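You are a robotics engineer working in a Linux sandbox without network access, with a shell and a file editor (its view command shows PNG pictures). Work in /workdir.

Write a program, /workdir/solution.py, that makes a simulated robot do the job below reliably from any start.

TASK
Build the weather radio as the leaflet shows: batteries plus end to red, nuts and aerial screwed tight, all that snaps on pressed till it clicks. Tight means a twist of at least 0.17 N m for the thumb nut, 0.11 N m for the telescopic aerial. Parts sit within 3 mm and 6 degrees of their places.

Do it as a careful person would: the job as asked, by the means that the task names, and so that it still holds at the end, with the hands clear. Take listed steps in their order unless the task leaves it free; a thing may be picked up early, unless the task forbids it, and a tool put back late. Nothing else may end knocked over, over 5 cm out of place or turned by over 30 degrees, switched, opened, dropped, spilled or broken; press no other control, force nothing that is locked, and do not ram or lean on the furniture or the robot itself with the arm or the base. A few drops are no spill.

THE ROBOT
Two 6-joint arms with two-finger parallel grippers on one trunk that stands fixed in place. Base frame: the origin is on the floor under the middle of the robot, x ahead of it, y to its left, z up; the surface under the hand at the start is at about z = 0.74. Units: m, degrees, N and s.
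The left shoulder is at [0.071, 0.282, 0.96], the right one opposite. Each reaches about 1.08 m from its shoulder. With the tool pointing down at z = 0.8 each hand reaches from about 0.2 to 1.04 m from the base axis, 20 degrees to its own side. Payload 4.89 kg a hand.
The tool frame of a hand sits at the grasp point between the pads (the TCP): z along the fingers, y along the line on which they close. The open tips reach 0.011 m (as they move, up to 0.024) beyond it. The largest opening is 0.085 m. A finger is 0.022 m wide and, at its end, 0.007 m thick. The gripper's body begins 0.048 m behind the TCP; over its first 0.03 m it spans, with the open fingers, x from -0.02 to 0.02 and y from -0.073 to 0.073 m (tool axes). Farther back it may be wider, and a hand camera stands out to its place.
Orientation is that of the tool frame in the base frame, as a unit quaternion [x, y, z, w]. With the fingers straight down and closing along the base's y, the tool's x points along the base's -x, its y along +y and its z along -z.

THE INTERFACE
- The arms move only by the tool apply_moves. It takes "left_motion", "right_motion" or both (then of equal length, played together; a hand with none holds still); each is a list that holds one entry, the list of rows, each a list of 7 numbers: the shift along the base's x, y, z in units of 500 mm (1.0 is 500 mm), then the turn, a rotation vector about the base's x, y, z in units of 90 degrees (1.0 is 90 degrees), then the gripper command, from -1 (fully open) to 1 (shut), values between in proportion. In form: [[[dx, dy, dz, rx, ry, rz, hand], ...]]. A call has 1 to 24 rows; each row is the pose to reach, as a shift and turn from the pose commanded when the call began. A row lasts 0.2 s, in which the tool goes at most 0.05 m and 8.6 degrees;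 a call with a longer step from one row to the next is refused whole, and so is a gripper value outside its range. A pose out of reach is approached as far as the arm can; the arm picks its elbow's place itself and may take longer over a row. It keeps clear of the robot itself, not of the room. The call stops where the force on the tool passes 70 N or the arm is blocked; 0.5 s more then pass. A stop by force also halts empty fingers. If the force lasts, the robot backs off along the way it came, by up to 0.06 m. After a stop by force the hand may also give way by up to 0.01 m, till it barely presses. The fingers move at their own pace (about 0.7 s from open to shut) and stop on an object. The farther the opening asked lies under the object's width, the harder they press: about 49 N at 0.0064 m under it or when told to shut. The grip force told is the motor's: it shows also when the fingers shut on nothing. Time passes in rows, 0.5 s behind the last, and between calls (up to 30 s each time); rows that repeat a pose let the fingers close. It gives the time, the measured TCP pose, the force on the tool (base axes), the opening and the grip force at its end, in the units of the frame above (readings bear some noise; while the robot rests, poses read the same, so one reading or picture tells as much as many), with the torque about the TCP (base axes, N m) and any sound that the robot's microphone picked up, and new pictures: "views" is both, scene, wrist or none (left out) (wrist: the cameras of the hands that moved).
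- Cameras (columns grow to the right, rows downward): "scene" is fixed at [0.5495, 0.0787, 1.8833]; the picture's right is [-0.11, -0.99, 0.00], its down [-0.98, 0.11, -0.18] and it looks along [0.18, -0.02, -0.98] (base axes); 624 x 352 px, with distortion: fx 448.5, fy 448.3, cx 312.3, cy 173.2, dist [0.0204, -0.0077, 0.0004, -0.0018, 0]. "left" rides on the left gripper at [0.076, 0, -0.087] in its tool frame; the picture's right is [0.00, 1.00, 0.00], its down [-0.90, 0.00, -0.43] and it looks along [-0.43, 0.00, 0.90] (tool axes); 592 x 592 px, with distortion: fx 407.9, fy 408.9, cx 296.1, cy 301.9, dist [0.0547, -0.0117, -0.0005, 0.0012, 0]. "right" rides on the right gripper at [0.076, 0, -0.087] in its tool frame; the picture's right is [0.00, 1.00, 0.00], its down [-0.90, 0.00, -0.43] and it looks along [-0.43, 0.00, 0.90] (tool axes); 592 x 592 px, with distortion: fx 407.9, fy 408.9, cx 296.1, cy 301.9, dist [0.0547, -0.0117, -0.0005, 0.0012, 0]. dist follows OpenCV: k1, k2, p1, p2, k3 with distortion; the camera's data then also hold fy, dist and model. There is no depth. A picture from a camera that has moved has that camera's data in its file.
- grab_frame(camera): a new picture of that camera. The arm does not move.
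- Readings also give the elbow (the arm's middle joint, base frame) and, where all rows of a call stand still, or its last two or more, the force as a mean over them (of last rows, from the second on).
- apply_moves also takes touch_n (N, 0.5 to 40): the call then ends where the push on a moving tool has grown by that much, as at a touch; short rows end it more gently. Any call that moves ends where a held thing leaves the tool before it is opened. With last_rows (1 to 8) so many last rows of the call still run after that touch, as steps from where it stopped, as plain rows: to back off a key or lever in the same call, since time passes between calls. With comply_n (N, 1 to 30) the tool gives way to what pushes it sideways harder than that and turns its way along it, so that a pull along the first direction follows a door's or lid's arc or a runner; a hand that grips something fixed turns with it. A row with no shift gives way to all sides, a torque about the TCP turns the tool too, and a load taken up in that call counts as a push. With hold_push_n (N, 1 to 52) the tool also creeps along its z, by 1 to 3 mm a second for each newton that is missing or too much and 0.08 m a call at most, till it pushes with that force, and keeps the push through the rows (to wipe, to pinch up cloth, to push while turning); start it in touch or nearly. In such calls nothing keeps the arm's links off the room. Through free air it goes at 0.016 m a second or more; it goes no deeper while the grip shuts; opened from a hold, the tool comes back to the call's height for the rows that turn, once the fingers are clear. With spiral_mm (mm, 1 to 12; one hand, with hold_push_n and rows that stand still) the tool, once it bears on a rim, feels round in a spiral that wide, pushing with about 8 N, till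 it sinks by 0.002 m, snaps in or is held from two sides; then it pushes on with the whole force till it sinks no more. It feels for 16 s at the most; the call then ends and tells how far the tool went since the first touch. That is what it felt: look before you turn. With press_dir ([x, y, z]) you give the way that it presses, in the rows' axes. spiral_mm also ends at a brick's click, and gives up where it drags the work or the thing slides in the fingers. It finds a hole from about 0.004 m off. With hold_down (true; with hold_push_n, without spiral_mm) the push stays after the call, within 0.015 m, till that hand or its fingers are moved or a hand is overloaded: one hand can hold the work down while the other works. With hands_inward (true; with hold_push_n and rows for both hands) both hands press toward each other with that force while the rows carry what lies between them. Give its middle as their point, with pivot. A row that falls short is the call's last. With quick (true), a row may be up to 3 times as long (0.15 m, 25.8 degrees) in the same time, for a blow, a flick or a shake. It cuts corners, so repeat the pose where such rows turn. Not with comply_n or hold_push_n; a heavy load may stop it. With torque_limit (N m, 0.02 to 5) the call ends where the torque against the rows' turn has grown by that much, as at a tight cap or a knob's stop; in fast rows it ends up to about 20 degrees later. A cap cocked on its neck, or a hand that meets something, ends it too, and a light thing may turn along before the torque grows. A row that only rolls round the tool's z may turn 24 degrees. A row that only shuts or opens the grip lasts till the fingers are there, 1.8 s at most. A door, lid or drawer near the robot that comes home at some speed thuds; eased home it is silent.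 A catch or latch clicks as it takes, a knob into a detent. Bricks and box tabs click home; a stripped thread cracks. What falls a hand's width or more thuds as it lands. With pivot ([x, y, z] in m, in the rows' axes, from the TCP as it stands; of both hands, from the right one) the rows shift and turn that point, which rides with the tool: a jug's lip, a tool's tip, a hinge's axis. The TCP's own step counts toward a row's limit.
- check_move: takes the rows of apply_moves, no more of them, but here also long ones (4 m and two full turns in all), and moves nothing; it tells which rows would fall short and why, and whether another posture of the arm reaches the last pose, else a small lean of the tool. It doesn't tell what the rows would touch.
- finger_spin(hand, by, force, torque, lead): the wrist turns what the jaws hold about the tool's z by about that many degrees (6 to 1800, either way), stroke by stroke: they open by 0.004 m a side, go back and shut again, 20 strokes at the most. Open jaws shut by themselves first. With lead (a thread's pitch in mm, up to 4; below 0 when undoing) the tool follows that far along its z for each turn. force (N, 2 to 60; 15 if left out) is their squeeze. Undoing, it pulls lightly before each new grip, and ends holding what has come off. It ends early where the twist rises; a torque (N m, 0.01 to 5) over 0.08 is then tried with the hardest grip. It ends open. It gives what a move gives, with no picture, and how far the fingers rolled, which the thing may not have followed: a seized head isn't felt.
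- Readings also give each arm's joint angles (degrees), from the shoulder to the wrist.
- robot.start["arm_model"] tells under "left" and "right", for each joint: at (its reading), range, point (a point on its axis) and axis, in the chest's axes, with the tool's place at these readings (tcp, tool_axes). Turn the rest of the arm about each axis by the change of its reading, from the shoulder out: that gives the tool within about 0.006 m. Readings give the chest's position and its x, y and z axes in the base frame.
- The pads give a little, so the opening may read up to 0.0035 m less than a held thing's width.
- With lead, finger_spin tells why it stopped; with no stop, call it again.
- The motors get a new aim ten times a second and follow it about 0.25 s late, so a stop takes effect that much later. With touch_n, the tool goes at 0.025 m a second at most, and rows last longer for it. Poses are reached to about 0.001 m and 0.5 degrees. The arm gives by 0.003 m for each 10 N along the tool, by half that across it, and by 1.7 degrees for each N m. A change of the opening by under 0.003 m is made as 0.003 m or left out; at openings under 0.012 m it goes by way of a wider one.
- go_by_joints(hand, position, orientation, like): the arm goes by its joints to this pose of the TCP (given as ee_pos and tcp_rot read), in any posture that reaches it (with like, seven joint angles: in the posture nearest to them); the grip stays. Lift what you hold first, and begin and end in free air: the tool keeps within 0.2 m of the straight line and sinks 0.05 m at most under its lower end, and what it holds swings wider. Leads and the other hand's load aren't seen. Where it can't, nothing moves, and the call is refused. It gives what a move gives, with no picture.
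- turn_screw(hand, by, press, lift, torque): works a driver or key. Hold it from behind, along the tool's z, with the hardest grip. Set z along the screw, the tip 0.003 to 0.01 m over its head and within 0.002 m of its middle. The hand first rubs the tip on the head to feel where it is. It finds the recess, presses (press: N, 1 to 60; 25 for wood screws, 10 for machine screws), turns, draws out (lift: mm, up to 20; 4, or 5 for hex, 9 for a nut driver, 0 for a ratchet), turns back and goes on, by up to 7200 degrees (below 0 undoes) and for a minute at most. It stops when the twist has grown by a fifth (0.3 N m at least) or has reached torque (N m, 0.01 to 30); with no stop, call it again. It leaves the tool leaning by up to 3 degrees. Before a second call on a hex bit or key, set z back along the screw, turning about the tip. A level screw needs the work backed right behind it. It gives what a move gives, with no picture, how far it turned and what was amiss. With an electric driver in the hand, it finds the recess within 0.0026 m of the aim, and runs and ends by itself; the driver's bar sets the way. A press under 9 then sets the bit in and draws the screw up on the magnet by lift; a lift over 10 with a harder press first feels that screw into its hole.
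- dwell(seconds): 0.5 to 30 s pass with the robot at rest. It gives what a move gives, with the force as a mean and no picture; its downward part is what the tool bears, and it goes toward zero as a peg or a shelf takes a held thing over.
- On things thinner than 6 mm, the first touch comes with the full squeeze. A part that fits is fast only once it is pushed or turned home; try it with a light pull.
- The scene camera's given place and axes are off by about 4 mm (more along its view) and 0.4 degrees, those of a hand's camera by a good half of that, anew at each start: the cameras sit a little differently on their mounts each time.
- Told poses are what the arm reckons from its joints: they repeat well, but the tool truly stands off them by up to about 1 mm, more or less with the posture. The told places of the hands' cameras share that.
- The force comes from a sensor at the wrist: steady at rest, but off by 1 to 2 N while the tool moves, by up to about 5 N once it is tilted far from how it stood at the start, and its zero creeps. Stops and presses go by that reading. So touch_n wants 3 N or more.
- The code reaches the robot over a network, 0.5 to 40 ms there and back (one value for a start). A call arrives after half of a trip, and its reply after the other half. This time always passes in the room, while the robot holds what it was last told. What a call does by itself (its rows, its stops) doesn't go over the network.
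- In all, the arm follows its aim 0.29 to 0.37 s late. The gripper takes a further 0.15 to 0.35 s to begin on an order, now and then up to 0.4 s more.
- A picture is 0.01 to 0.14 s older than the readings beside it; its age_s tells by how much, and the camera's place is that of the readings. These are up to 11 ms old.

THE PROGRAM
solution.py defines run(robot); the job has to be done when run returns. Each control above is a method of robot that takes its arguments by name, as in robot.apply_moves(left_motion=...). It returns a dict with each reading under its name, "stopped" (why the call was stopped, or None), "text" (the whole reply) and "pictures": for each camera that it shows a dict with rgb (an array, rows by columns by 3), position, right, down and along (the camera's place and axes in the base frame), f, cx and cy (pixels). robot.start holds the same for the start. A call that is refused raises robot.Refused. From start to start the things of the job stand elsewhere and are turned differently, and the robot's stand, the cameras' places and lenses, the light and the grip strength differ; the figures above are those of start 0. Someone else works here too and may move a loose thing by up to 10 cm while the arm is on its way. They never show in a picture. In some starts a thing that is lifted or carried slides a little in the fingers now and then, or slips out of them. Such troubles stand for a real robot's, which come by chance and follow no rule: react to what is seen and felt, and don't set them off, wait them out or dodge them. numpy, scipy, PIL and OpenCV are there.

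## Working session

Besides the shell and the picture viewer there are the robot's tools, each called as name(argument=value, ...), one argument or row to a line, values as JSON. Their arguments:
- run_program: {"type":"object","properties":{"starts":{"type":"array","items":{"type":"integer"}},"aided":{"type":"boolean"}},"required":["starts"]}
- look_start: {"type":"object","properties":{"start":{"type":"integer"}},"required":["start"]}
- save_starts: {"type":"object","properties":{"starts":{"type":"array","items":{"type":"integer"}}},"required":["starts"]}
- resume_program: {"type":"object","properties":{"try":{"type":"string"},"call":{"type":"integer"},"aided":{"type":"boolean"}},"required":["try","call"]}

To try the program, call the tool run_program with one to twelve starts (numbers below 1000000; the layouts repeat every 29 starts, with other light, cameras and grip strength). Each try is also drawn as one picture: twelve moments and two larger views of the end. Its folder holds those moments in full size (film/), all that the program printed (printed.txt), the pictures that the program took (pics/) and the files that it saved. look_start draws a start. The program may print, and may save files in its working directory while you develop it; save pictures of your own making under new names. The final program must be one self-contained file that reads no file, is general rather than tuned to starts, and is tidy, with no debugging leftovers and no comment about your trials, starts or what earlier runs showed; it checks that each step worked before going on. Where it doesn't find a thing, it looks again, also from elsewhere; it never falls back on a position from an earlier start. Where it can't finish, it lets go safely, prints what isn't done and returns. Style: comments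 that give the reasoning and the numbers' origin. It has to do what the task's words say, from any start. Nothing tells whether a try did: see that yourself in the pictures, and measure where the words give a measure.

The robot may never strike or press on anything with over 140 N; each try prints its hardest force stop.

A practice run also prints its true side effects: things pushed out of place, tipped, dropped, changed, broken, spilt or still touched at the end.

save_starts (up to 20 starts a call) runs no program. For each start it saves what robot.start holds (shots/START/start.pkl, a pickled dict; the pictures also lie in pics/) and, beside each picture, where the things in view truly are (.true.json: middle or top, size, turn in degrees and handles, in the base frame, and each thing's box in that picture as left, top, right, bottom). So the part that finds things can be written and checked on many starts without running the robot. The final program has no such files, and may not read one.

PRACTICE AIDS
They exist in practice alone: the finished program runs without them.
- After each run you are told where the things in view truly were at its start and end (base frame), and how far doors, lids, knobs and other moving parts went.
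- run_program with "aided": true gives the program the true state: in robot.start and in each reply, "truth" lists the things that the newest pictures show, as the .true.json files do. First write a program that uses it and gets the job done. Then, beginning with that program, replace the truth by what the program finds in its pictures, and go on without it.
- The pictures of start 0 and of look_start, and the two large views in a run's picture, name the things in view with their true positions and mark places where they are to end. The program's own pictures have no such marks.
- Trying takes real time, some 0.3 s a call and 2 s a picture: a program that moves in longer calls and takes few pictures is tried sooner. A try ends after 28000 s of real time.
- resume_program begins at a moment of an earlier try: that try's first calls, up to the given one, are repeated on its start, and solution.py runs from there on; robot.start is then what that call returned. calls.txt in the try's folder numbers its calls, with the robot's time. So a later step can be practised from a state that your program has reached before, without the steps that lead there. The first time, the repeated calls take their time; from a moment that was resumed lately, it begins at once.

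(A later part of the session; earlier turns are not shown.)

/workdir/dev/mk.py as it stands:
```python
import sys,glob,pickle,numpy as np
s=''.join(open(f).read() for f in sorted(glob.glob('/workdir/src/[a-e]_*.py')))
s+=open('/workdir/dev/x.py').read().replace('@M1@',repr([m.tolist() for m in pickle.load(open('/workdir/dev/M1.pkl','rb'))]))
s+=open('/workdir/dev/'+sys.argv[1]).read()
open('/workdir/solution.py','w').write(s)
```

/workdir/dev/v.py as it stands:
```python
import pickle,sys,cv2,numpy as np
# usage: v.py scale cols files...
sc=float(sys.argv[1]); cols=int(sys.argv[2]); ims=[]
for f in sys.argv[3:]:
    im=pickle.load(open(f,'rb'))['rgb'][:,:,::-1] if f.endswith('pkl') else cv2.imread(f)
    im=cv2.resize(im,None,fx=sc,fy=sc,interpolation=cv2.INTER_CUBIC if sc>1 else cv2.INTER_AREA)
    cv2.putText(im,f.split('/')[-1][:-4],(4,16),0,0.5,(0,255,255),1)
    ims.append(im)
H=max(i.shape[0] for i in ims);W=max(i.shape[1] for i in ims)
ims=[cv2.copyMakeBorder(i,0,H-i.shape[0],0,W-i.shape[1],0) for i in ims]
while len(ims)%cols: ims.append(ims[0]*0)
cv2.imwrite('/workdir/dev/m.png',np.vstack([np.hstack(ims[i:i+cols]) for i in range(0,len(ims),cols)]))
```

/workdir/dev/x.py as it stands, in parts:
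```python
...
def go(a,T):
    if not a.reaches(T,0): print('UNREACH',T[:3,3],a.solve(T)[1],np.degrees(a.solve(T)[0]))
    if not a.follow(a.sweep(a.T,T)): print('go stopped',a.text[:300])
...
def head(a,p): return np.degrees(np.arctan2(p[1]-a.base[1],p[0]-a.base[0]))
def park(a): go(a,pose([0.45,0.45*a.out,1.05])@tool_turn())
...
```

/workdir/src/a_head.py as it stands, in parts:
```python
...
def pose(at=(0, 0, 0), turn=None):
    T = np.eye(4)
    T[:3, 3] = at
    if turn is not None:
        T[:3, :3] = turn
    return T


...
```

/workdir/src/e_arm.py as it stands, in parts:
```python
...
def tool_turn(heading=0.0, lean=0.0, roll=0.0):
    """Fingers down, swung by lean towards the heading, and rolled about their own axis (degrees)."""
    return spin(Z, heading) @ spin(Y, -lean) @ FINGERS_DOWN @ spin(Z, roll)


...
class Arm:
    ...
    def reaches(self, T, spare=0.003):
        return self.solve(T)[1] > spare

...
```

resume_program(
  try="013_start0",
  call=578,
  aided=true,
)

```text
start 0: the program ran to its end; ended at 1441 s after 56 calls; force stops 0; side effects: none; picture: runs/015_start0/film.png
truly, at the start (base frame, m): radio chassis middle [0.815, 0.045, 0.769], turned -90.0 degrees; loudspeaker middle [0.684, 0.011, 0.756], turned -25.0 degrees; dynamo middle [0.741, -0.285, 0.766], turned 19.0 degrees; tuner board middle [0.684, 0.426, 0.76], turned 171.0 degrees; radio panel middle [0.875, 0.357, 0.754], turned 72.0 degrees; ferrite rod middle [0.714, -0.365, 0.748], turned 44.0 degrees; radio battery middle [0.953, 0.077, 0.753], turned -106.0 degrees; radio battery middle [0.677, 0.078, 0.753], turned 178.0 degrees; radio battery middle [0.884, -0.364, 0.753], turned 33.0 degrees; battery lid middle [0.945, -0.215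, 0.752], turned 0.0 degrees; thumb nut middle [0.616, -0.004, 0.748], turned -154.0 degrees; thumb nut middle [0.734, -0.2, 0.748], turned 36.0 degrees; telescopic aerial middle [0.664, -0.248, 0.815], turned -80.0 degrees; small knob middle [0.954, -0.028, 0.749], turned -105.0 degrees; small knob middle [0.95, 0.171, 0.749], turned -15.0 degrees; tuning knob middle [0.612, 0.112, 0.749], turned 38.0 degrees
truly, at the end (base frame, m): radio chassis middle [0.816, 0.046, 0.769], turned -91.0 degrees; radio panel middle [0.816, 0.084, 0.796], turned -91.0 degrees; battery lid middle [0.815, -0.055, 0.789], turned -91.0 degrees; thumb nut middle [0.807, 0.169, 0.794], turned 39.0 degrees; thumb nut middle [0.802, 0.002, 0.794], turned -51.0 degrees; small knob middle [0.772, 0.143, 0.796], turned -40.0 degrees; small knob middle [0.771, 0.1, 0.796], turned 11.0 degrees; tuning knob middle [0.771, 0.05, 0.796], turned -149.0 degrees; winding crank middle [0.852, 0.014, 0.802], turned -92.0 degrees; lamp dome middle [0.757, 0.002, 0.799], turned -76.0 degrees; radio leaflet middle [1.128, 0.065, 0.873], turned -97.0 degrees; battery rest middle [0.833, -0.214, 0.744], turned -80.0 degrees; parts rest middle [0.654, -0.19, 0.75], turned -80.0 degrees; check valve middle [0.68, -0.625, 0.751], turned -90.0 degrees; pump knob middle [0.76, -0.53, 0.754], turned -90.0 degrees
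 [-0.03, 0.48, -0.02] w 0.0176
-9.53031185330861 -69.0
  twist: [880.7 167.2 813.8] F [ 6.  -0.9  1.7] tq [0.21, 0.35, -0.23] w 0.0172
-19.457676088954106 -69.0
  twist: [880.1 168.1 813.9] F [ 3.7 -0.8  1.8] tq [0.23, 0.27, 0.02] w 0.0176
-29.32297826922574 -71.0
  open: [880.1 168.1 813.9] F [ 3.5 -0.4  0.9] tq [0.17, 0.32, -0.37] w 0.0295
  free: [879.9 168.1 813.1] F [2.8 0.7 1.2] tq [0.1, 0.38, -0.3] w 0.0295
  shut: [879.9 168.1 813.2] F [3.4 0.6 2.3] tq [0.06, 0.35, -0.24] w 0.0172
  twist: [880.6 167.4 813.1] F [ 6.3 -0.4  2.3] tq [0.34, 0.31, 0.12] w 0.0176
-9.300515839815544 -74.0
  twist: [880.5 166.8 813.4] F [7.3 0.2 2.5] tq [0.28, 0.23, -0.14] w 0.0172
-19.643527624934777 -74.0
  twist: [880.6 166.8 813.4] F [3.2 0.  1.3] tq [0.19, 0.25, -0.03] w 0.0172
-29.53503186131491 -74.0
  open: [880.6 166.9 813.4] F [ 2.9 -0.2  0.9] tq [0.17, 0.27, -0.33] w 0.0295
  free: [880.6 167.3 812.8] F [3.1 0.5 1.5] tq [0.13, 0.44, -0.3] w 0.0295
  shut: [880.6 167.5 812.7] F [3.3 0.9 1.5] tq [0.15, 0.22, -0.22] w 0.0176
  twist: [880.9 167.1 812.7] F [ 5.3 -1.7  1.2] tq [0.15, 0.41, 0.04] w 0.0172
-9.343378247049706 -74.0
  twist: [880.6 166.5 813. ] F [ 6.4 -2.2  1.3] tq [0.31, 0.19, -0.23] w 0.0176
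-19.75050854575827 -74.0
  twist: [880.5 167.  812.9] F [ 7.1 -1.3  1. ] tq [0.22, 0.22, -0.11] w 0.0172
-29.533738549679814 -75.0
  open: [880.5 167.  812.8] F [ 3.7 -0.2  0.9] tq [0.17, 0.32, -0.42] w 0.0295
  free: [806.9 169.3 813.4] F [-0.4 -1.1  0.5] tq [0.15, -0.03, 0.02] w 0.0396
  shut: [806.9 168.9 813.3] F [-0.6 -2.   0.8] tq [-0.08, 0.0, 0.15] w 0.0248
  twist: [806.9 169.  813.3] F [-0.6 -0.7  0.4] tq [0.04, -0.09, 0.38] w 0.0248
  twist: [806.9 169.  813.3] F [-0.6 -1.   0.5] tq [0.2, -0.05, 0.32] w 0.0248
-5.38722027947833 39.0
  twist: [806.9 169.  813.3] F [-0.8 -0.8  0.8] tq [0.13, -0.06, 0.28] w 0.0248
  twist: [806.9 169.1 813.2] F [-0.6 -0.4  1.2] tq [0.15, -0.04, 0.22] w 0.0248
-11.592193572316805 39.0
  twist: [806.9 169.1 813.2] F [-0.5 -0.6  0.5] tq [0.08, -0.07, 0.16] w 0.0248
  twist: [806.9 169.1 813.2] F [-0.5 -0.8  0.5] tq [0.23, -0.07, 0.14] w 0.0244
-17.71882900810085 39.0
  twist: [806.9 169.1 813.2] F [-1.1 -1.   0.6] tq [0.07, -0.09, 0.23] w 0.0244
  twist: [807.  169.2 813.2] F [-0.8 -0.7  0.4] tq [0.14, -0.08, 0.26] w 0.0248
-23.765477917852703 39.0
  twist: [807.  169.2 813.2] F [-0.5 -0.8  0.6] tq [0.01, 0.0, 0.28] w 0.0248
  twist: [807.  169.2 813.2] F [-0.3 -1.   0.6] tq [0.13, 0.0, 0.37] w 0.0248
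-29.54536843557889 39.0
```

```bash
cd /workdir; cat runs/015_start0/printed.txt | head -22
```

```text
  free: [880.  167.4 813.6] F [2.9 0.6 2.2] tq [0.16, 0.47, -0.27] w 0.04
  shut: [879.8 167.8 813.6] F [2.3 0.8 1.8] tq [0.18, 0.34, -0.35] w 0.0176
  twist: [880.3 168.  813.7] F [2.8 0.5 1.4] tq [-0.03, 0.48, -0.02] w 0.0176
-9.53031185330861 -69.0
  twist: [880.7 167.2 813.8] F [ 6.  -0.9  1.7] tq [0.21, 0.35, -0.23] w 0.0172
-19.457676088954106 -69.0
  twist: [880.1 168.1 813.9] F [ 3.7 -0.8  1.8] tq [0.23, 0.27, 0.02] w 0.0176
-29.32297826922574 -71.0
  open: [880.1 168.1 813.9] F [ 3.5 -0.4  0.9] tq [0.17, 0.32, -0.37] w 0.0295
  free: [879.9 168.1 813.1] F [2.8 0.7 1.2] tq [0.1, 0.38, -0.3] w 0.0295
  shut: [879.9 168.1 813.2] F [3.4 0.6 2.3] tq [0.06, 0.35, -0.24] w 0.0172
  twist: [880.6 167.4 813.1] F [ 6.3 -0.4  2.3] tq [0.34, 0.31, 0.12] w 0.0176
-9.300515839815544 -74.0
  twist: [880.5 166.8 813.4] F [7.3 0.2 2.5] tq [0.28, 0.23, -0.14] w 0.0172
-19.643527624934777 -74.0
  twist: [880.6 166.8 813.4] F [3.2 0.  1.3] tq [0.19, 0.25, -0.03] w 0.0172
-29.53503186131491 -74.0
  open: [880.6 166.9 813.4] F [ 2.9 -0.2  0.9] tq [0.17, 0.27, -0.33] w 0.0295
  free: [880.6 167.3 812.8] F [3.1 0.5 1.5] tq [0.13, 0.44, -0.3] w 0.0295
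  shut: [880.6 167.5 812.7] F [3.3 0.9 1.5] tq [0.15, 0.22, -0.22] w 0.0176
  twist: [880.9 167.1 812.7] F [ 5.3 -1.7  1.2] tq [0.15, 0.41, 0.04] w 0.0172
-9.343378247049706 -74.0
```

```bash
cd /workdir/dev; python v.py 0.5 6 $(for i in $(seq 0 28); do echo ../shots/$i/pics/000_scene.png; done)
```

```text
(no output)
```

View /workdir/dev/m.png

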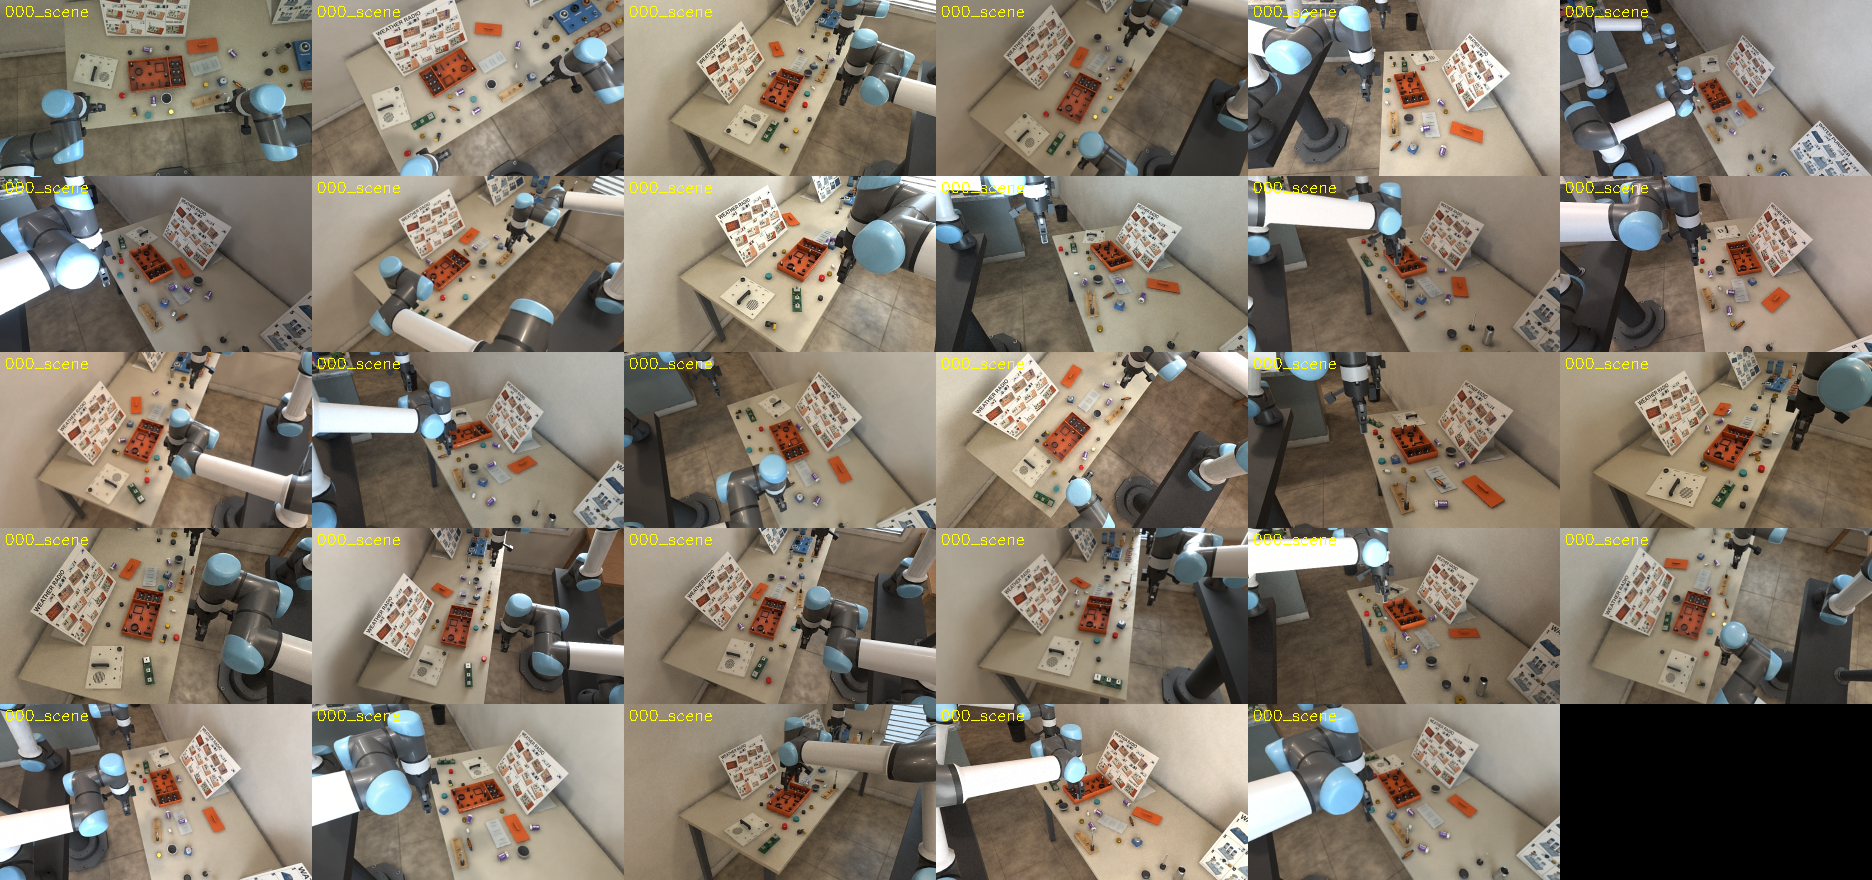

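```bash
cd /workdir; cat > dev/e10.py <<'E'
SWEET=np.array([-np.sin(np.radians(13.5)),0,np.cos(np.radians(13.5))]); EYE=np.array([.076,0,-.087])
def vp(a,target,dist,lean,roll):
    R=tool_turn(head(a,target),lean,roll); return pose(target-R[:3,:3]@(EYE+dist*SWEET))@R
def snap(a,name):
    r=a.robot.grab_frame(camera=a.side); d=dict(r['pictures'][a.side]); d['T']=a.T; d['opening']=a.opening; d['truth']=r.get('truth'); d['side']=a.side
    pickle.dump(d,open(name+'.pkl','wb')); t=d['truth']; return t['things'] if isinstance(t,dict) else t
def run(robot):
    L,R=Arm(robot,'left'),Arm(robot,'right'); seen=[]
    pickle.dump(robot.start,open('start.pkl','wb'))
    park(R); ch=[t for t in robot.start['truth'] if t['name']=='radio chassis'] if not isinstance(robot.start['truth'],dict) else []
    for a,ys in ((L,(.36,.10)),(R,(-.40,-.14))):
        for k,(x,y) in enumerate([(.7,ys[0]),(.98,ys[0]),(.98,ys[1]),(.7,ys[1])]):
            go(a,vp(a,np.array([x,y,.74]),.38,15,150*a.out)); seen+=snap(a,f'{a.side}_s{k}')
        c=np.array([t for t in seen+ch if t['name']=='radio chassis'][0]['centre'])
        for k,(roll,lean,dist) in enumerate([(90,15,.27),(0,0,.27),(-90,15,.22)]):
            while not a.reaches(vp(a,c,dist,lean,roll*a.out)): lean+=5
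            go(a,vp(a,c,dist,lean,roll*a.out)); snap(a,f'{a.side}_c{k}')
        if a is L: park(a)
E
python dev/mk.py e10.py; python -c "import solution"
```

```text
(no output)
```

run_program(
  starts=[29,30,31,32,33,34,35,36,37,38,39,40],
  aided=true,
)

```text
start 29: the program ran to its end; ended at 46 s after 30 calls; force stops 0; side effects: none; picture: runs/016_start29/film.png
truly, at the start (base frame, m): radio chassis middle [0.815, 0.045, 0.769], turned -90.0 degrees; loudspeaker middle [0.684, 0.011, 0.756], turned -25.0 degrees; dynamo middle [0.741, -0.285, 0.766], turned 19.0 degrees; tuner board middle [0.684, 0.426, 0.76], turned 171.0 degrees; radio panel middle [0.875, 0.357, 0.754], turned 72.0 degrees; ferrite rod middle [0.714, -0.365, 0.748], turned 44.0 degrees; radio battery middle [0.953, 0.077, 0.753], turned -106.0 degrees; radio battery middle [0.677, 0.078, 0.753], turned 178.0 degrees; radio battery middle [0.884, -0.364, 0.753], turned 33.0 degrees; battery lid middle [0.945, -0.215, 0.752], turned 0.0 degrees; thumb nut middle [0.616, -0.004, 0.748], turned -154.0 degrees; thumb nut middle [0.734, -0.2, 0.748], turned 36.0 degrees; telescopic aerial middle [0.664, -0.248, 0.815], turned -80.0 degrees; small knob middle [0.954, -0.028, 0.749], turned -105.0 degrees; small knob middle [0.95, 0.171, 0.749], turned -15.0 degrees; tuning knob middle [0.612, 0.112, 0.749], turned 38.0 degrees
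truly, at the end (base frame, m): radio chassis middle [0.815, 0.045, 0.769], turned -90.0 degrees; loudspeaker middle [0.684, 0.011, 0.756], turned -25.0 degrees; dynamo middle [0.741, -0.285, 0.766], turned 19.0 degrees; tuner board middle [0.684, 0.426, 0.76], turned 171.0 degrees; radio panel middle [0.875, 0.357, 0.754], turned 72.0 degrees; ferrite rod middle [0.714, -0.365, 0.748], turned 44.0 degrees; radio battery middle [0.953, 0.077, 0.753], turned -106.0 degrees; radio battery middle [0.677, 0.078, 0.753], turned 178.0 degrees; battery lid middle [0.945, -0.215, 0.752], turned 0.0 degrees; thumb nut middle [0.616, -0.004, 0.748], turned -154.0 degrees; thumb nut middle [0.734, -0.2, 0.748], turned 36.0 degrees; telescopic aerial middle [0.664, -0.248, 0.815], turned -80.0 degrees; small knob middle [0.954, -0.028, 0.749], turned -105.0 degrees; small knob middle [0.95, 0.171, 0.749], turned -15.0 degrees; tuning knob middle [0.612, 0.112, 0.749], turned 38.0 degrees; winding crank middle [0.637, 0.18, 0.749], turned -173.0 degrees

start 30: the program ran to its end; ended at 51 s after 30 calls; force stops 0; side effects: none; picture: runs/016_start30/film.png
truly, at the start (base frame, m): radio chassis middle [0.908, 0.037, 0.769], turned 92.0 degrees; loudspeaker middle [0.726, -0.133, 0.756], turned -87.0 degrees; dynamo middle [0.65, -0.354, 0.766], turned -14.0 degrees; tuner board middle [0.745, 0.282, 0.76], turned -91.0 degrees; radio panel middle [0.903, 0.398, 0.754], turned -10.0 degrees; ferrite rod middle [0.719, 0.108, 0.748], turned 38.0 degrees; radio battery middle [0.779, 0.037, 0.753], turned 88.0 degrees; radio battery middle [0.646, 0.015, 0.753], turned 91.0 degrees; radio battery middle [0.844, -0.393, 0.753], turned 132.0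 degrees; battery lid middle [1.027, -0.305, 0.752], turned 143.0 degrees; thumb nut middle [0.677, 0.323, 0.748], turned -12.0 degrees; thumb nut middle [0.787, 0.094, 0.748], turned 153.0 degrees; telescopic aerial middle [0.64, -0.27, 0.815], turned -88.0 degrees; small knob middle [0.649, 0.122, 0.749], turned 55.0 degrees; small knob middle [0.691, 0.189, 0.749], turned 53.0 degrees; tuning knob middle [0.708, -0.009, 0.749], turned 60.0 degrees
truly, at the end (base frame, m): radio chassis middle [0.908, 0.037, 0.769], turned 92.0 degrees; loudspeaker middle [0.726, -0.133, 0.756], turned -87.0 degrees; dynamo middle [0.65, -0.354, 0.766], turned -14.0 degrees; tuner board middle [0.745, 0.282, 0.76], turned -91.0 degrees; radio panel middle [0.903, 0.398, 0.754], turned -10.0 degrees; ferrite rod middle [0.719, 0.108, 0.748], turned 38.0 degrees; radio battery middle [0.779, 0.037, 0.753], turned 88.0 degrees; radio battery middle [0.646, 0.015, 0.753], turned 91.0 degrees; radio battery middle [0.844, -0.393, 0.753], turned 132.0 degrees; battery lid middle [1.027, -0.305, 0.752], turned 143.0 degrees; thumb nut middle [0.677, 0.323, 0.748], turned -12.0 degrees; thumb nut middle [0.787, 0.094, 0.748], turned 153.0 degrees; telescopic aerial middle [0.64, -0.27, 0.815], turned -88.0 degrees; small knob middle [0.649, 0.122, 0.749], turned 55.0 degrees; small knob middle [0.691, 0.189, 0.749], turned 53.0 degrees; tuning knob middle [0.708, -0.009, 0.749], turned 60.0 degrees

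start 31: the program ran to its end; ended at 48 s after 30 calls; force stops 0; side effects: none; picture: runs/016_start31/film.png
truly, at the start (base frame, m): radio chassis middle [0.875, 0.049, 0.769], turned -90.0 degrees; loudspeaker middle [0.792, -0.138, 0.756], turned -173.0 degrees; dynamo middle [0.787, -0.228, 0.766], turned 142.0 degrees; tuner board middle [0.814, 0.326, 0.76], turned -90.0 degrees; radio panel middle [0.948, 0.341, 0.754], turned 89.0 degrees; ferrite rod middle [0.783, -0.324, 0.748], turned 155.0 degrees; radio battery middle [0.924, -0.339, 0.753], turned -19.0 degrees; radio battery middle [0.7, -0.34, 0.753], turned -115.0 degrees; radio battery middle [0.999, -0.047, 0.753], turned 59.0 degrees; battery lid middle [1.091, -0.283, 0.752], turned 42.0 degrees; thumb nut middle [0.694, 0.268, 0.748], turned -40.0 degrees; thumb nut middle [1.0, 0.058, 0.748], turned -140.0 degrees; telescopic aerial middle [0.708, -0.252, 0.815], turned -92.0 degrees; small knob middle [0.657, 0.171, 0.749], turned -150.0 degrees; small knob middle [0.768, 0.23, 0.749], turned -169.0 degrees; tuning knob middle [0.736, 0.009, 0.749], turned 31.0 degrees
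truly, at the end (base frame, m): radio chassis middle [0.875, 0.049, 0.769], turned -90.0 degrees; loudspeaker middle [0.792, -0.138, 0.756], turned -173.0 degrees; dynamo middle [0.787, -0.228, 0.766], turned 142.0 degrees; tuner board middle [0.814, 0.326, 0.76], turned -90.0 degrees; radio panel middle [0.948, 0.341, 0.754], turned 89.0 degrees; ferrite rod middle [0.783, -0.324, 0.748], turned 155.0 degrees; radio battery middle [0.7, -0.34, 0.753], turned -115.0 degrees; radio battery middle [0.999, -0.047, 0.753], turned 59.0 degrees; battery lid middle [1.091, -0.283, 0.752], turned 42.0 degrees; thumb nut middle [0.694, 0.268, 0.748], turned -40.0 degrees; thumb nut middle [1.0, 0.058, 0.748], turned -140.0 degrees; telescopic aerial middle [0.708, -0.252, 0.815], turned -92.0 degrees; small knob middle [0.657, 0.171, 0.749], turned -150.0 degrees; small knob middle [0.768, 0.23, 0.749], turned -169.0 degrees; tuning knob middle [0.736, 0.009, 0.749], turned 31.0 degrees; winding crank middle [0.709, 0.387, 0.749], turned -178.0 degrees

start 32: the program ran to its end; ended at 45 s after 30 calls; force stops 0; side effects: none; picture: runs/016_start32/film.png
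truly, at the start (base frame, m): radio chassis middle [0.788, 0.007, 0.769], turned -83.0 degrees; loudspeaker middle [0.942, -0.42, 0.756], turned -158.0 degrees; dynamo middle [0.728, -0.364, 0.766], turned 24.0 degrees; tuner board middle [0.741, 0.301, 0.76], turned -88.0 degrees; radio panel middle [0.912, 0.35, 0.754], turned -6.0 degrees; ferrite rod middle [0.619, -0.176, 0.748], turned -147.0 degrees; radio battery middle [0.947, -0.076, 0.753], turned -16.0 degrees; radio battery middle [0.737, -0.272, 0.753], turned 38.0 degrees; radio battery middle [0.843, -0.395, 0.753], turned -47.0 degrees; battery lid middle [0.962, -0.229, 0.752], turned 11.0 degrees; thumb nut middle [0.643, 0.056, 0.748], turned -33.0 degrees; thumb nut middle [0.634, -0.099, 0.748], turned 29.0 degrees; telescopic aerial middle [0.626, -0.329, 0.815], turned -92.0 degrees; small knob middle [0.653, 0.304, 0.749], turned -176.0 degrees; small knob middle [0.771, -0.192, 0.749], turned 22.0 degrees; tuning knob middle [0.621, -0.013, 0.749], turned -124.0 degrees
truly, at the end (base frame, m): radio chassis middle [0.788, 0.007, 0.769], turned -83.0 degrees; loudspeaker middle [0.942, -0.42, 0.756], turned -158.0 degrees; dynamo middle [0.728, -0.364, 0.766], turned 24.0 degrees; radio panel middle [0.912, 0.35, 0.754], turned -6.0 degrees; ferrite rod middle [0.619, -0.176, 0.748], turned -147.0 degrees; radio battery middle [0.947, -0.076, 0.753], turned -16.0 degrees; radio battery middle [0.737, -0.272, 0.753], turned 38.0 degrees; radio battery middle [0.843, -0.395, 0.753], turned -47.0 degrees; battery lid middle [0.962, -0.229, 0.752], turned 11.0 degrees; thumb nut middle [0.634, -0.099, 0.748], turned 29.0 degrees; telescopic aerial middle [0.626, -0.329, 0.815], turned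 -92.0 degrees; small knob middle [0.771, -0.192, 0.749], turned 22.0 degrees; tuning knob middle [0.621, -0.013, 0.749], turned -124.0 degrees; alert lamp middle [0.72, -0.2, 0.747], turned -101.0 degrees; lamp dome middle [0.891, 0.204, 0.753], turned -162.0 degrees; battery rest middle [0.84, -0.265, 0.744], turned -90.0 degrees

start 33: the program ran to its end; ended at 48 s after 30 calls; force stops 0; side effects: none; picture: runs/016_start33/film.png
truly, at the start (base frame, m): radio chassis middle [0.808, -0.12, 0.769], turned -80.0 degrees; loudspeaker middle [0.779, -0.353, 0.756], turned -90.0 degrees; dynamo middle [0.786, -0.514, 0.766], turned 145.0 degrees; tuner board middle [0.789, 0.139, 0.76], turned -93.0 degrees; radio panel middle [0.957, 0.251, 0.754], turned -165.0 degrees; ferrite rod middle [0.705, -0.495, 0.748], turned -137.0 degrees; radio battery middle [0.983, -0.241, 0.753], turned 122.0 degrees; radio battery middle [0.923, -0.537, 0.753], turned 64.0 degrees; radio battery middle [0.858, -0.413, 0.758], turned -173.0 degrees; battery lid middle [1.071, -0.439, 0.752], turned 65.0 degrees; thumb nut middle [0.672, -0.014, 0.748], turned 112.0 degrees; thumb nut middle [0.996, -0.305, 0.748], turned 147.0 degrees; telescopic aerial middle [0.698, -0.422, 0.815], turned -89.0 degrees; small knob middle [0.783, 0.238, 0.749], turned -174.0 degrees; small knob middle [0.687, 0.253, 0.749], turned 57.0 degrees; tuning knob middle [0.659, -0.113, 0.749], turned -154.0 degrees
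truly, at the end (base frame, m): radio chassis middle [0.808, -0.12, 0.769], turned -80.0 degrees; loudspeaker middle [0.779, -0.353, 0.756], turned -90.0 degrees; dynamo middle [0.786, -0.514, 0.766], turned 145.0 degrees; tuner board middle [0.789, 0.139, 0.76], turned -93.0 degrees; radio panel middle [0.957, 0.251, 0.754], turned -165.0 degrees; ferrite rod middle [0.705, -0.495, 0.748], turned -137.0 degrees; radio battery middle [0.983, -0.241, 0.753], turned 122.0 degrees; radio battery middle [0.923, -0.537, 0.753], turned 64.0 degrees; radio battery middle [0.858, -0.413, 0.758], turned -173.0 degrees; battery lid middle [1.071, -0.439, 0.752], turned 65.0 degrees; thumb nut middle [0.672, -0.014, 0.748], turned 112.0 degrees; thumb nut middle [0.996, -0.305, 0.748], turned 147.0 degrees; telescopic aerial middle [0.698, -0.422, 0.815], turned -89.0 degrees; tuning knob middle [0.659, -0.113, 0.749], turned -154.0 degrees; winding crank middle [0.705, 0.163, 0.749], turned -106.0 degrees; alert lamp middle [0.664, -0.22, 0.747], turned -42.0 degrees

start 34: the program ran to its end; ended at 46 s after 30 calls; force stops 0; side effects: none; picture: runs/016_start34/film.png
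truly, at the start (base frame, m): radio chassis middle [0.79, -0.024, 0.769], turned -92.0 degrees; loudspeaker middle [0.706, -0.24, 0.756], turned 90.0 degrees; dynamo middle [0.96, -0.111, 0.766], turned 149.0 degrees; tuner board middle [0.703, 0.284, 0.76], turned -5.0 degrees; radio panel middle [0.918, 0.309, 0.754], turned -110.0 degrees; ferrite rod middle [0.627, -0.084, 0.748], turned 84.0 degrees; radio battery middle [0.754, -0.365, 0.753], turned -60.0 degrees; radio battery middle [1.045, -0.292, 0.753], turned -69.0 degrees; radio battery middle [0.869, -0.253, 0.758], turned 101.0 degrees; battery lid middle [0.949, -0.247, 0.752], turned 6.0 degrees; thumb nut middle [0.66, -0.077, 0.748], turned 67.0 degrees; thumb nut middle [0.728, -0.302, 0.748], turned -162.0 degrees; telescopic aerial middle [0.637, -0.371, 0.815], turned -85.0 degrees; small knob middle [0.643, 0.141, 0.749], turned -174.0 degrees; small knob middle [0.763, -0.255, 0.749], turned 111.0 degrees; tuning knob middle [0.668, 0.057, 0.749], turned 179.0 degrees
truly, at the end (base frame, m): radio chassis middle [0.79, -0.024, 0.769], turned -92.0 degrees; loudspeaker middle [0.706, -0.24, 0.756], turned 90.0 degrees; dynamo middle [0.96, -0.111, 0.766], turned 149.0 degrees; tuner board middle [0.703, 0.284, 0.76], turned -5.0 degrees; radio panel middle [0.918, 0.309, 0.754], turned -110.0 degrees; ferrite rod middle [0.627, -0.084, 0.748], turned 84.0 degrees; radio battery middle [1.045, -0.292, 0.753], turned -69.0 degrees; radio battery middle [0.869, -0.253, 0.758], turned 101.0 degrees; battery lid middle [0.949, -0.247, 0.752], turned 6.0 degrees; thumb nut middle [0.66, -0.077, 0.748], turned 67.0 degrees; thumb nut middle [0.728, -0.302, 0.748], turned -162.0 degrees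; telescopic aerial middle [0.637, -0.371, 0.815], turned -85.0 degrees; small knob middle [0.643, 0.141, 0.749], turned -174.0 degrees; small knob middle [0.763, -0.255, 0.749], turned 111.0 degrees; tuning knob middle [0.668, 0.057, 0.749], turned 179.0 degrees; winding crank middle [0.628, 0.387, 0.749], turned 127.0 degrees

start 35: the program ran to its end; ended at 47 s after 30 calls; force stops 0; side effects: none; picture: runs/016_start35/film.png
truly, at the start (base frame, m): radio chassis middle [0.865, 0.095, 0.769], turned -90.0 degrees; loudspeaker middle [1.022, -0.179, 0.756], turned -16.0 degrees; dynamo middle [0.787, -0.193, 0.766], turned -145.0 degrees; tuner board middle [0.796, 0.378, 0.76], turned -104.0 degrees; radio panel middle [0.955, 0.378, 0.754], turned -79.0 degrees; ferrite rod middle [0.817, -0.302, 0.748], turned -2.0 degrees; radio battery middle [0.949, -0.188, 0.753], turned -69.0 degrees; radio battery middle [0.876, -0.137, 0.758], turned 1.0 degrees; radio battery middle [1.011, -0.278, 0.753], turned -159.0 degrees; battery lid middle [1.022, -0.034, 0.752], turned 171.0 degrees; thumb nut middle [0.74, 0.109, 0.748], turned -132.0 degrees; thumb nut middle [0.744, 0.043, 0.748], turned 138.0 degrees; telescopic aerial middle [0.689, -0.273, 0.815], turned -88.0 degrees; small knob middle [0.689, 0.263, 0.749], turned 2.0 degrees; small knob middle [0.694, -0.035, 0.749], turned -155.0 degrees; tuning knob middle [0.665, 0.107, 0.749], turned 40.0 degrees
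truly, at the end (base frame, m): radio chassis middle [0.865, 0.095, 0.769], turned -90.0 degrees; loudspeaker middle [1.022, -0.179, 0.756], turned -16.0 degrees; dynamo middle [0.787, -0.193, 0.766], turned -145.0 degrees; tuner board middle [0.796, 0.378, 0.76], turned -104.0 degrees; radio panel middle [0.955, 0.378, 0.754], turned -79.0 degrees; ferrite rod middle [0.817, -0.302, 0.748], turned -2.0 degrees; radio battery middle [0.949, -0.188, 0.753], turned -69.0 degrees; radio battery middle [0.876, -0.137, 0.758], turned 1.0 degrees; radio battery middle [1.011, -0.278, 0.753], turned -159.0 degrees; battery lid middle [1.022, -0.034, 0.752], turned 171.0 degrees; thumb nut middle [0.74, 0.109, 0.748], turned -132.0 degrees; thumb nut middle [0.744, 0.043, 0.748], turned 138.0 degrees; telescopic aerial middle [0.689, -0.273, 0.815], turned -88.0 degrees; small knob middle [0.694, -0.035, 0.749], turned -155.0 degrees; winding crank middle [0.737, 0.271, 0.749], turned 85.0 degrees; alert lamp middle [0.797, -0.263, 0.747], turned 28.0 degrees

start 36: the program ran to its end; ended at 48 s after 30 calls; force stops 0; side effects: none; picture: runs/016_start36/film.png
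truly, at the start (base frame, m): radio chassis middle [0.848, 0.047, 0.769], turned -90.0 degrees; loudspeaker middle [0.713, -0.146, 0.756], turned -115.0 degrees; dynamo middle [0.721, -0.346, 0.766], turned 118.0 degrees; tuner board middle [0.73, 0.37, 0.76], turned -79.0 degrees; radio panel middle [0.887, 0.314, 0.754], turned 98.0 degrees; ferrite rod middle [0.859, -0.147, 0.748], turned 163.0 degrees; radio battery middle [0.84, -0.214, 0.758], turned 0.0 degrees; radio battery middle [0.797, -0.391, 0.753], turned 0.0 degrees; radio battery middle [0.976, 0.078, 0.753], turned -177.0 degrees; battery lid middle [0.952, -0.276, 0.752], turned 7.0 degrees; thumb nut middle [0.599, -0.121, 0.748], turned -73.0 degrees; thumb nut middle [0.758, -0.216, 0.748], turned -161.0 degrees; telescopic aerial middle [0.639, -0.353, 0.815], turned -88.0 degrees; small knob middle [0.635, 0.385, 0.749], turned 167.0 degrees; small knob middle [0.733, 0.038, 0.749], turned -126.0 degrees; tuning knob middle [0.627, 0.105, 0.749], turned -121.0 degrees
truly, at the end (base frame, m): radio chassis middle [0.848, 0.047, 0.769], turned -90.0 degrees; loudspeaker middle [0.713, -0.146, 0.756], turned -115.0 degrees; dynamo middle [0.721, -0.346, 0.766], turned 118.0 degrees; tuner board middle [0.73, 0.37, 0.76], turned -79.0 degrees; radio panel middle [0.887, 0.314, 0.754], turned 98.0 degrees; ferrite rod middle [0.859, -0.147, 0.748], turned 163.0 degrees; radio battery middle [0.84, -0.214, 0.758], turned 0.0 degrees; radio battery middle [0.797, -0.391, 0.753], turned 0.0 degrees; radio battery middle [0.976, 0.078, 0.753], turned -177.0 degrees; battery lid middle [0.952, -0.276, 0.752], turned 7.0 degrees; thumb nut middle [0.599, -0.121, 0.748], turned -73.0 degrees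; thumb nut middle [0.758, -0.216, 0.748], turned -161.0 degrees; telescopic aerial middle [0.639, -0.353, 0.815], turned -88.0 degrees; small knob middle [0.635, 0.385, 0.749], turned 167.0 degrees; small knob middle [0.733, 0.038, 0.749], turned -126.0 degrees; tuning knob middle [0.627, 0.105, 0.749], turned -121.0 degrees

start 37: the program ran to its end; ended at 46 s after 30 calls; force stops 0; side effects: none; picture: runs/016_start37/film.png
truly, at the start (base frame, m): radio chassis middle [0.815, -0.105, 0.769], turned -90.0 degrees; loudspeaker middle [0.608, -0.5, 0.756], turned -65.0 degrees; dynamo middle [0.73, -0.3, 0.766], turned 86.0 degrees; tuner board middle [0.709, 0.138, 0.76], turned -57.0 degrees; radio panel middle [0.909, 0.252, 0.754], turned -1.0 degrees; ferrite rod middle [0.632, -0.232, 0.748], turned -44.0 degrees; radio battery middle [0.709, -0.469, 0.753], turned -177.0 degrees; radio battery middle [0.768, -0.306, 0.753], turned 96.0 degrees; radio battery middle [0.757, -0.354, 0.755], turned 33.0 degrees; battery lid middle [1.098, -0.417, 0.752], turned -123.0 degrees; thumb nut middle [0.94, -0.101, 0.748], turned 57.0 degrees; thumb nut middle [0.65, -0.089, 0.748], turned 59.0 degrees; telescopic aerial middle [0.641, -0.413, 0.815], turned -92.0 degrees; small knob middle [0.621, 0.075, 0.749], turned -165.0 degrees; small knob middle [0.97, -0.05, 0.749], turned 88.0 degrees; tuning knob middle [0.898, 0.102, 0.749], turned 150.0 degrees
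truly, at the end (base frame, m): radio chassis middle [0.815, -0.105, 0.769], turned -90.0 degrees; loudspeaker middle [0.608, -0.5, 0.756], turned -65.0 degrees; dynamo middle [0.73, -0.3, 0.766], turned 86.0 degrees; tuner board middle [0.709, 0.138, 0.76], turned -57.0 degrees; radio panel middle [0.909, 0.252, 0.754], turned -1.0 degrees; ferrite rod middle [0.632, -0.232, 0.748], turned -44.0 degrees; radio battery middle [0.709, -0.469, 0.753], turned -177.0 degrees; radio battery middle [0.768, -0.306, 0.753], turned 96.0 degrees; radio battery middle [0.757, -0.354, 0.755], turned 33.0 degrees; battery lid middle [1.098, -0.417, 0.752], turned -123.0 degrees; thumb nut middle [0.94, -0.101, 0.748], turned 57.0 degrees; thumb nut middle [0.65, -0.089, 0.748], turned 59.0 degrees; telescopic aerial middle [0.641, -0.413, 0.815], turned -92.0 degrees; small knob middle [0.97, -0.05, 0.749], turned 88.0 degrees; tuning knob middle [0.898, 0.102, 0.749], turned 150.0 degrees; winding crank middle [0.729, 0.315, 0.749], turned -150.0 degrees

start 38: the program ran to its end; ended at 48 s after 30 calls; force stops 0; side effects: none; picture: runs/016_start38/film.png
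truly, at the start (base frame, m): radio chassis middle [0.939, 0.035, 0.769], turned -84.0 degrees; loudspeaker middle [0.776, -0.161, 0.756], turned -7.0 degrees; dynamo middle [0.812, -0.348, 0.766], turned 41.0 degrees; tuner board middle [0.745, 0.227, 0.76], turned -100.0 degrees; radio panel middle [0.941, 0.332, 0.754], turned 65.0 degrees; ferrite rod middle [0.792, -0.272, 0.748], turned -167.0 degrees; radio battery middle [0.937, -0.346, 0.753], turned -138.0 degrees; radio battery middle [0.885, -0.208, 0.758], turned -1.0 degrees; radio battery middle [0.7, -0.148, 0.753], turned 55.0 degrees; battery lid middle [1.093, -0.304, 0.752], turned 55.0 degrees; thumb nut middle [0.802, 0.058, 0.748], turned -66.0 degrees; thumb nut middle [0.68, -0.429, 0.748], turned -87.0 degrees; telescopic aerial middle [0.677, -0.345, 0.815], turned -104.0 degrees; small knob middle [0.815, 0.13, 0.749], turned 107.0 degrees; small knob middle [0.68, 0.163, 0.749], turned 82.0 degrees; tuning knob middle [0.79, -0.034, 0.749], turned -86.0 degrees
truly, at the end (base frame, m): radio chassis middle [0.939, 0.035, 0.769], turned -84.0 degrees; loudspeaker middle [0.776, -0.161, 0.756], turned -7.0 degrees; dynamo middle [0.812, -0.348, 0.766], turned 41.0 degrees; tuner board middle [0.745, 0.227, 0.76], turned -100.0 degrees; radio panel middle [0.941, 0.332, 0.754], turned 65.0 degrees; ferrite rod middle [0.792, -0.272, 0.748], turned -167.0 degrees; radio battery middle [0.937, -0.346, 0.753], turned -138.0 degrees; radio battery middle [0.885, -0.208, 0.758], turned -1.0 degrees; radio battery middle [0.7, -0.148, 0.753], turned 55.0 degrees; battery lid middle [1.093, -0.304, 0.752], turned 55.0 degrees; thumb nut middle [0.802, 0.058, 0.748], turned -66.0 degrees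; thumb nut middle [0.68, -0.429, 0.748], turned -87.0 degrees; telescopic aerial middle [0.677, -0.345, 0.815], turned -104.0 degrees; small knob middle [0.815, 0.13, 0.749], turned 107.0 degrees; small knob middle [0.68, 0.163, 0.749], turned 82.0 degrees; tuning knob middle [0.79, -0.034, 0.749], turned -86.0 degrees

start 39: the program ran to its end; ended at 48 s after 30 calls; force stops 0; side effects: none; picture: runs/016_start39/film.png
truly, at the start (base frame, m): radio chassis middle [0.815, 0.095, 0.769], turned -90.0 degrees; loudspeaker middle [0.747, -0.115, 0.756], turned -115.0 degrees; dynamo middle [0.748, -0.243, 0.766], turned 120.0 degrees; tuner board middle [0.62, 0.215, 0.76], turned 91.0 degrees; radio panel middle [0.884, 0.358, 0.754], turned 3.0 degrees; ferrite rod middle [0.697, -0.326, 0.748], turned 15.0 degrees; radio battery middle [0.976, -0.076, 0.753], turned -24.0 degrees; radio battery middle [0.945, 0.082, 0.753], turned 128.0 degrees; radio battery middle [0.867, -0.297, 0.753], turned -134.0 degrees; battery lid middle [0.984, -0.232, 0.752], turned -31.0 degrees; thumb nut middle [0.696, 0.247, 0.748], turned -71.0 degrees; thumb nut middle [0.652, -0.077, 0.748], turned 19.0 degrees; telescopic aerial middle [0.663, -0.248, 0.815], turned -83.0 degrees; small knob middle [0.712, 0.322, 0.749], turned 128.0 degrees; small knob middle [0.633, 0.025, 0.749], turned 148.0 degrees; tuning knob middle [0.678, 0.085, 0.749], turned 16.0 degrees
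truly, at the end (base frame, m): radio chassis middle [0.815, 0.095, 0.769], turned -90.0 degrees; loudspeaker middle [0.747, -0.115, 0.756], turned -115.0 degrees; dynamo middle [0.748, -0.243, 0.766], turned 120.0 degrees; radio panel middle [0.884, 0.358, 0.754], turned 3.0 degrees; ferrite rod middle [0.697, -0.326, 0.748], turned 15.0 degrees; radio battery middle [0.976, -0.076, 0.753], turned -24.0 degrees; radio battery middle [0.945, 0.082, 0.753], turned 128.0 degrees; radio battery middle [0.867, -0.297, 0.753], turned -134.0 degrees; battery lid middle [0.984, -0.232, 0.752], turned -31.0 degrees; thumb nut middle [0.696, 0.247, 0.748], turned -71.0 degrees; thumb nut middle [0.652, -0.077, 0.748], turned 19.0 degrees; telescopic aerial middle [0.663, -0.248, 0.815], turned -83.0 degrees; small knob middle [0.712, 0.322, 0.749], turned 128.0 degrees; small knob middle [0.633, 0.025, 0.749], turned 148.0 degrees; tuning knob middle [0.678, 0.085, 0.749], turned 16.0 degrees; alert lamp middle [0.654, -0.026, 0.747], turned 52.0 degrees

start 40: the program ran to its end; ended at 46 s after 30 calls; force stops 0; side effects: none; picture: runs/016_start40/film.png
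truly, at the start (base frame, m): radio chassis middle [0.917, -0.029, 0.769], turned 91.0 degrees; loudspeaker middle [0.739, -0.111, 0.756], turned 171.0 degrees; dynamo middle [0.912, -0.232, 0.766], turned -68.0 degrees; tuner board middle [0.728, 0.37, 0.76], turned -78.0 degrees; radio panel middle [0.888, 0.284, 0.754], turned 0.0 degrees; ferrite rod middle [0.761, -0.464, 0.748], turned -153.0 degrees; radio battery middle [0.677, -0.131, 0.753], turned -88.0 degrees; radio battery middle [0.765, -0.278, 0.755], turned 158.0 degrees; radio battery middle [0.731, -0.386, 0.753], turned -96.0 degrees; battery lid middle [0.999, -0.367, 0.752], turned -63.0 degrees; thumb nut middle [0.731, -0.451, 0.748], turned 136.0 degrees; thumb nut middle [0.628, -0.083, 0.748], turned -92.0 degrees; telescopic aerial middle [0.652, -0.346, 0.815], turned -78.0 degrees; small knob middle [0.615, 0.123, 0.749], turned -20.0 degrees; small knob middle [0.726, 0.2, 0.749], turned -176.0 degrees; tuning knob middle [0.672, 0.127, 0.749], turned 133.0 degrees
truly, at the end (base frame, m): radio chassis middle [0.917, -0.029, 0.769], turned 91.0 degrees; loudspeaker middle [0.739, -0.111, 0.756], turned 171.0 degrees; dynamo middle [0.912, -0.232, 0.766], turned -68.0 degrees; tuner board middle [0.728, 0.37, 0.76], turned -78.0 degrees; radio panel middle [0.888, 0.284, 0.754], turned 0.0 degrees; ferrite rod middle [0.761, -0.464, 0.748], turned -153.0 degrees; radio battery middle [0.677, -0.131, 0.753], turned -88.0 degrees; radio battery middle [0.765, -0.278, 0.755], turned 158.0 degrees; radio battery middle [0.731, -0.386, 0.753], turned -96.0 degrees; battery lid middle [0.999, -0.367, 0.752], turned -63.0 degrees; thumb nut middle [0.731, -0.451, 0.748], turned 136.0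 degrees; thumb nut middle [0.628, -0.083, 0.748], turned -92.0 degrees; telescopic aerial middle [0.652, -0.346, 0.815], turned -78.0 degrees; small knob middle [0.615, 0.123, 0.749], turned -20.0 degrees; small knob middle [0.726, 0.2, 0.749], turned -176.0 degrees; tuning knob middle [0.672, 0.127, 0.749], turned 133.0 degrees
```

```bash
cd /workdir; ls -lt --time-style=full-iso runs | head -14
```

```text
total 100
drwxr-xr-x 4 agent agent 4096 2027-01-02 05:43:33.779397396 +0000 016_start31
drwxr-xr-x 4 agent agent 4096 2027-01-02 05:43:32.551397351 +0000 016_start38
drwxr-xr-x 4 agent agent 4096 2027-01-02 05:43:27.799397177 +0000 016_start33
drwxr-xr-x 4 agent agent 4096 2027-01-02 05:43:27.159397154 +0000 016_start32
drwxr-xr-x 4 agent agent 4096 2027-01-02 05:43:05.307396355 +0000 016_start35
drwxr-xr-x 4 agent agent 4096 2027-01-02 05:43:05.163396350 +0000 016_start34
drwxr-xr-x 4 agent agent 4096 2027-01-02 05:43:03.907396304 +0000 016_start40
drwxr-xr-x 4 agent agent 4096 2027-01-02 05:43:03.631396294 +0000 016_start36
drwxr-xr-x 4 agent agent 4096 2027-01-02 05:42:38.299395368 +0000 016_start39
drwxr-xr-x 4 agent agent 4096 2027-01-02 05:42:38.011395358 +0000 016_start30
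drwxr-xr-x 4 agent agent 4096 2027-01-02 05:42:35.799395277 +0000 016_start37
drwxr-xr-x 4 agent agent 4096 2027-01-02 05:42:31.459778407 +0000 016_start29
drwxr-xr-x 4 agent agent 4096 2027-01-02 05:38:58.999387353 +0000 015_start0
```

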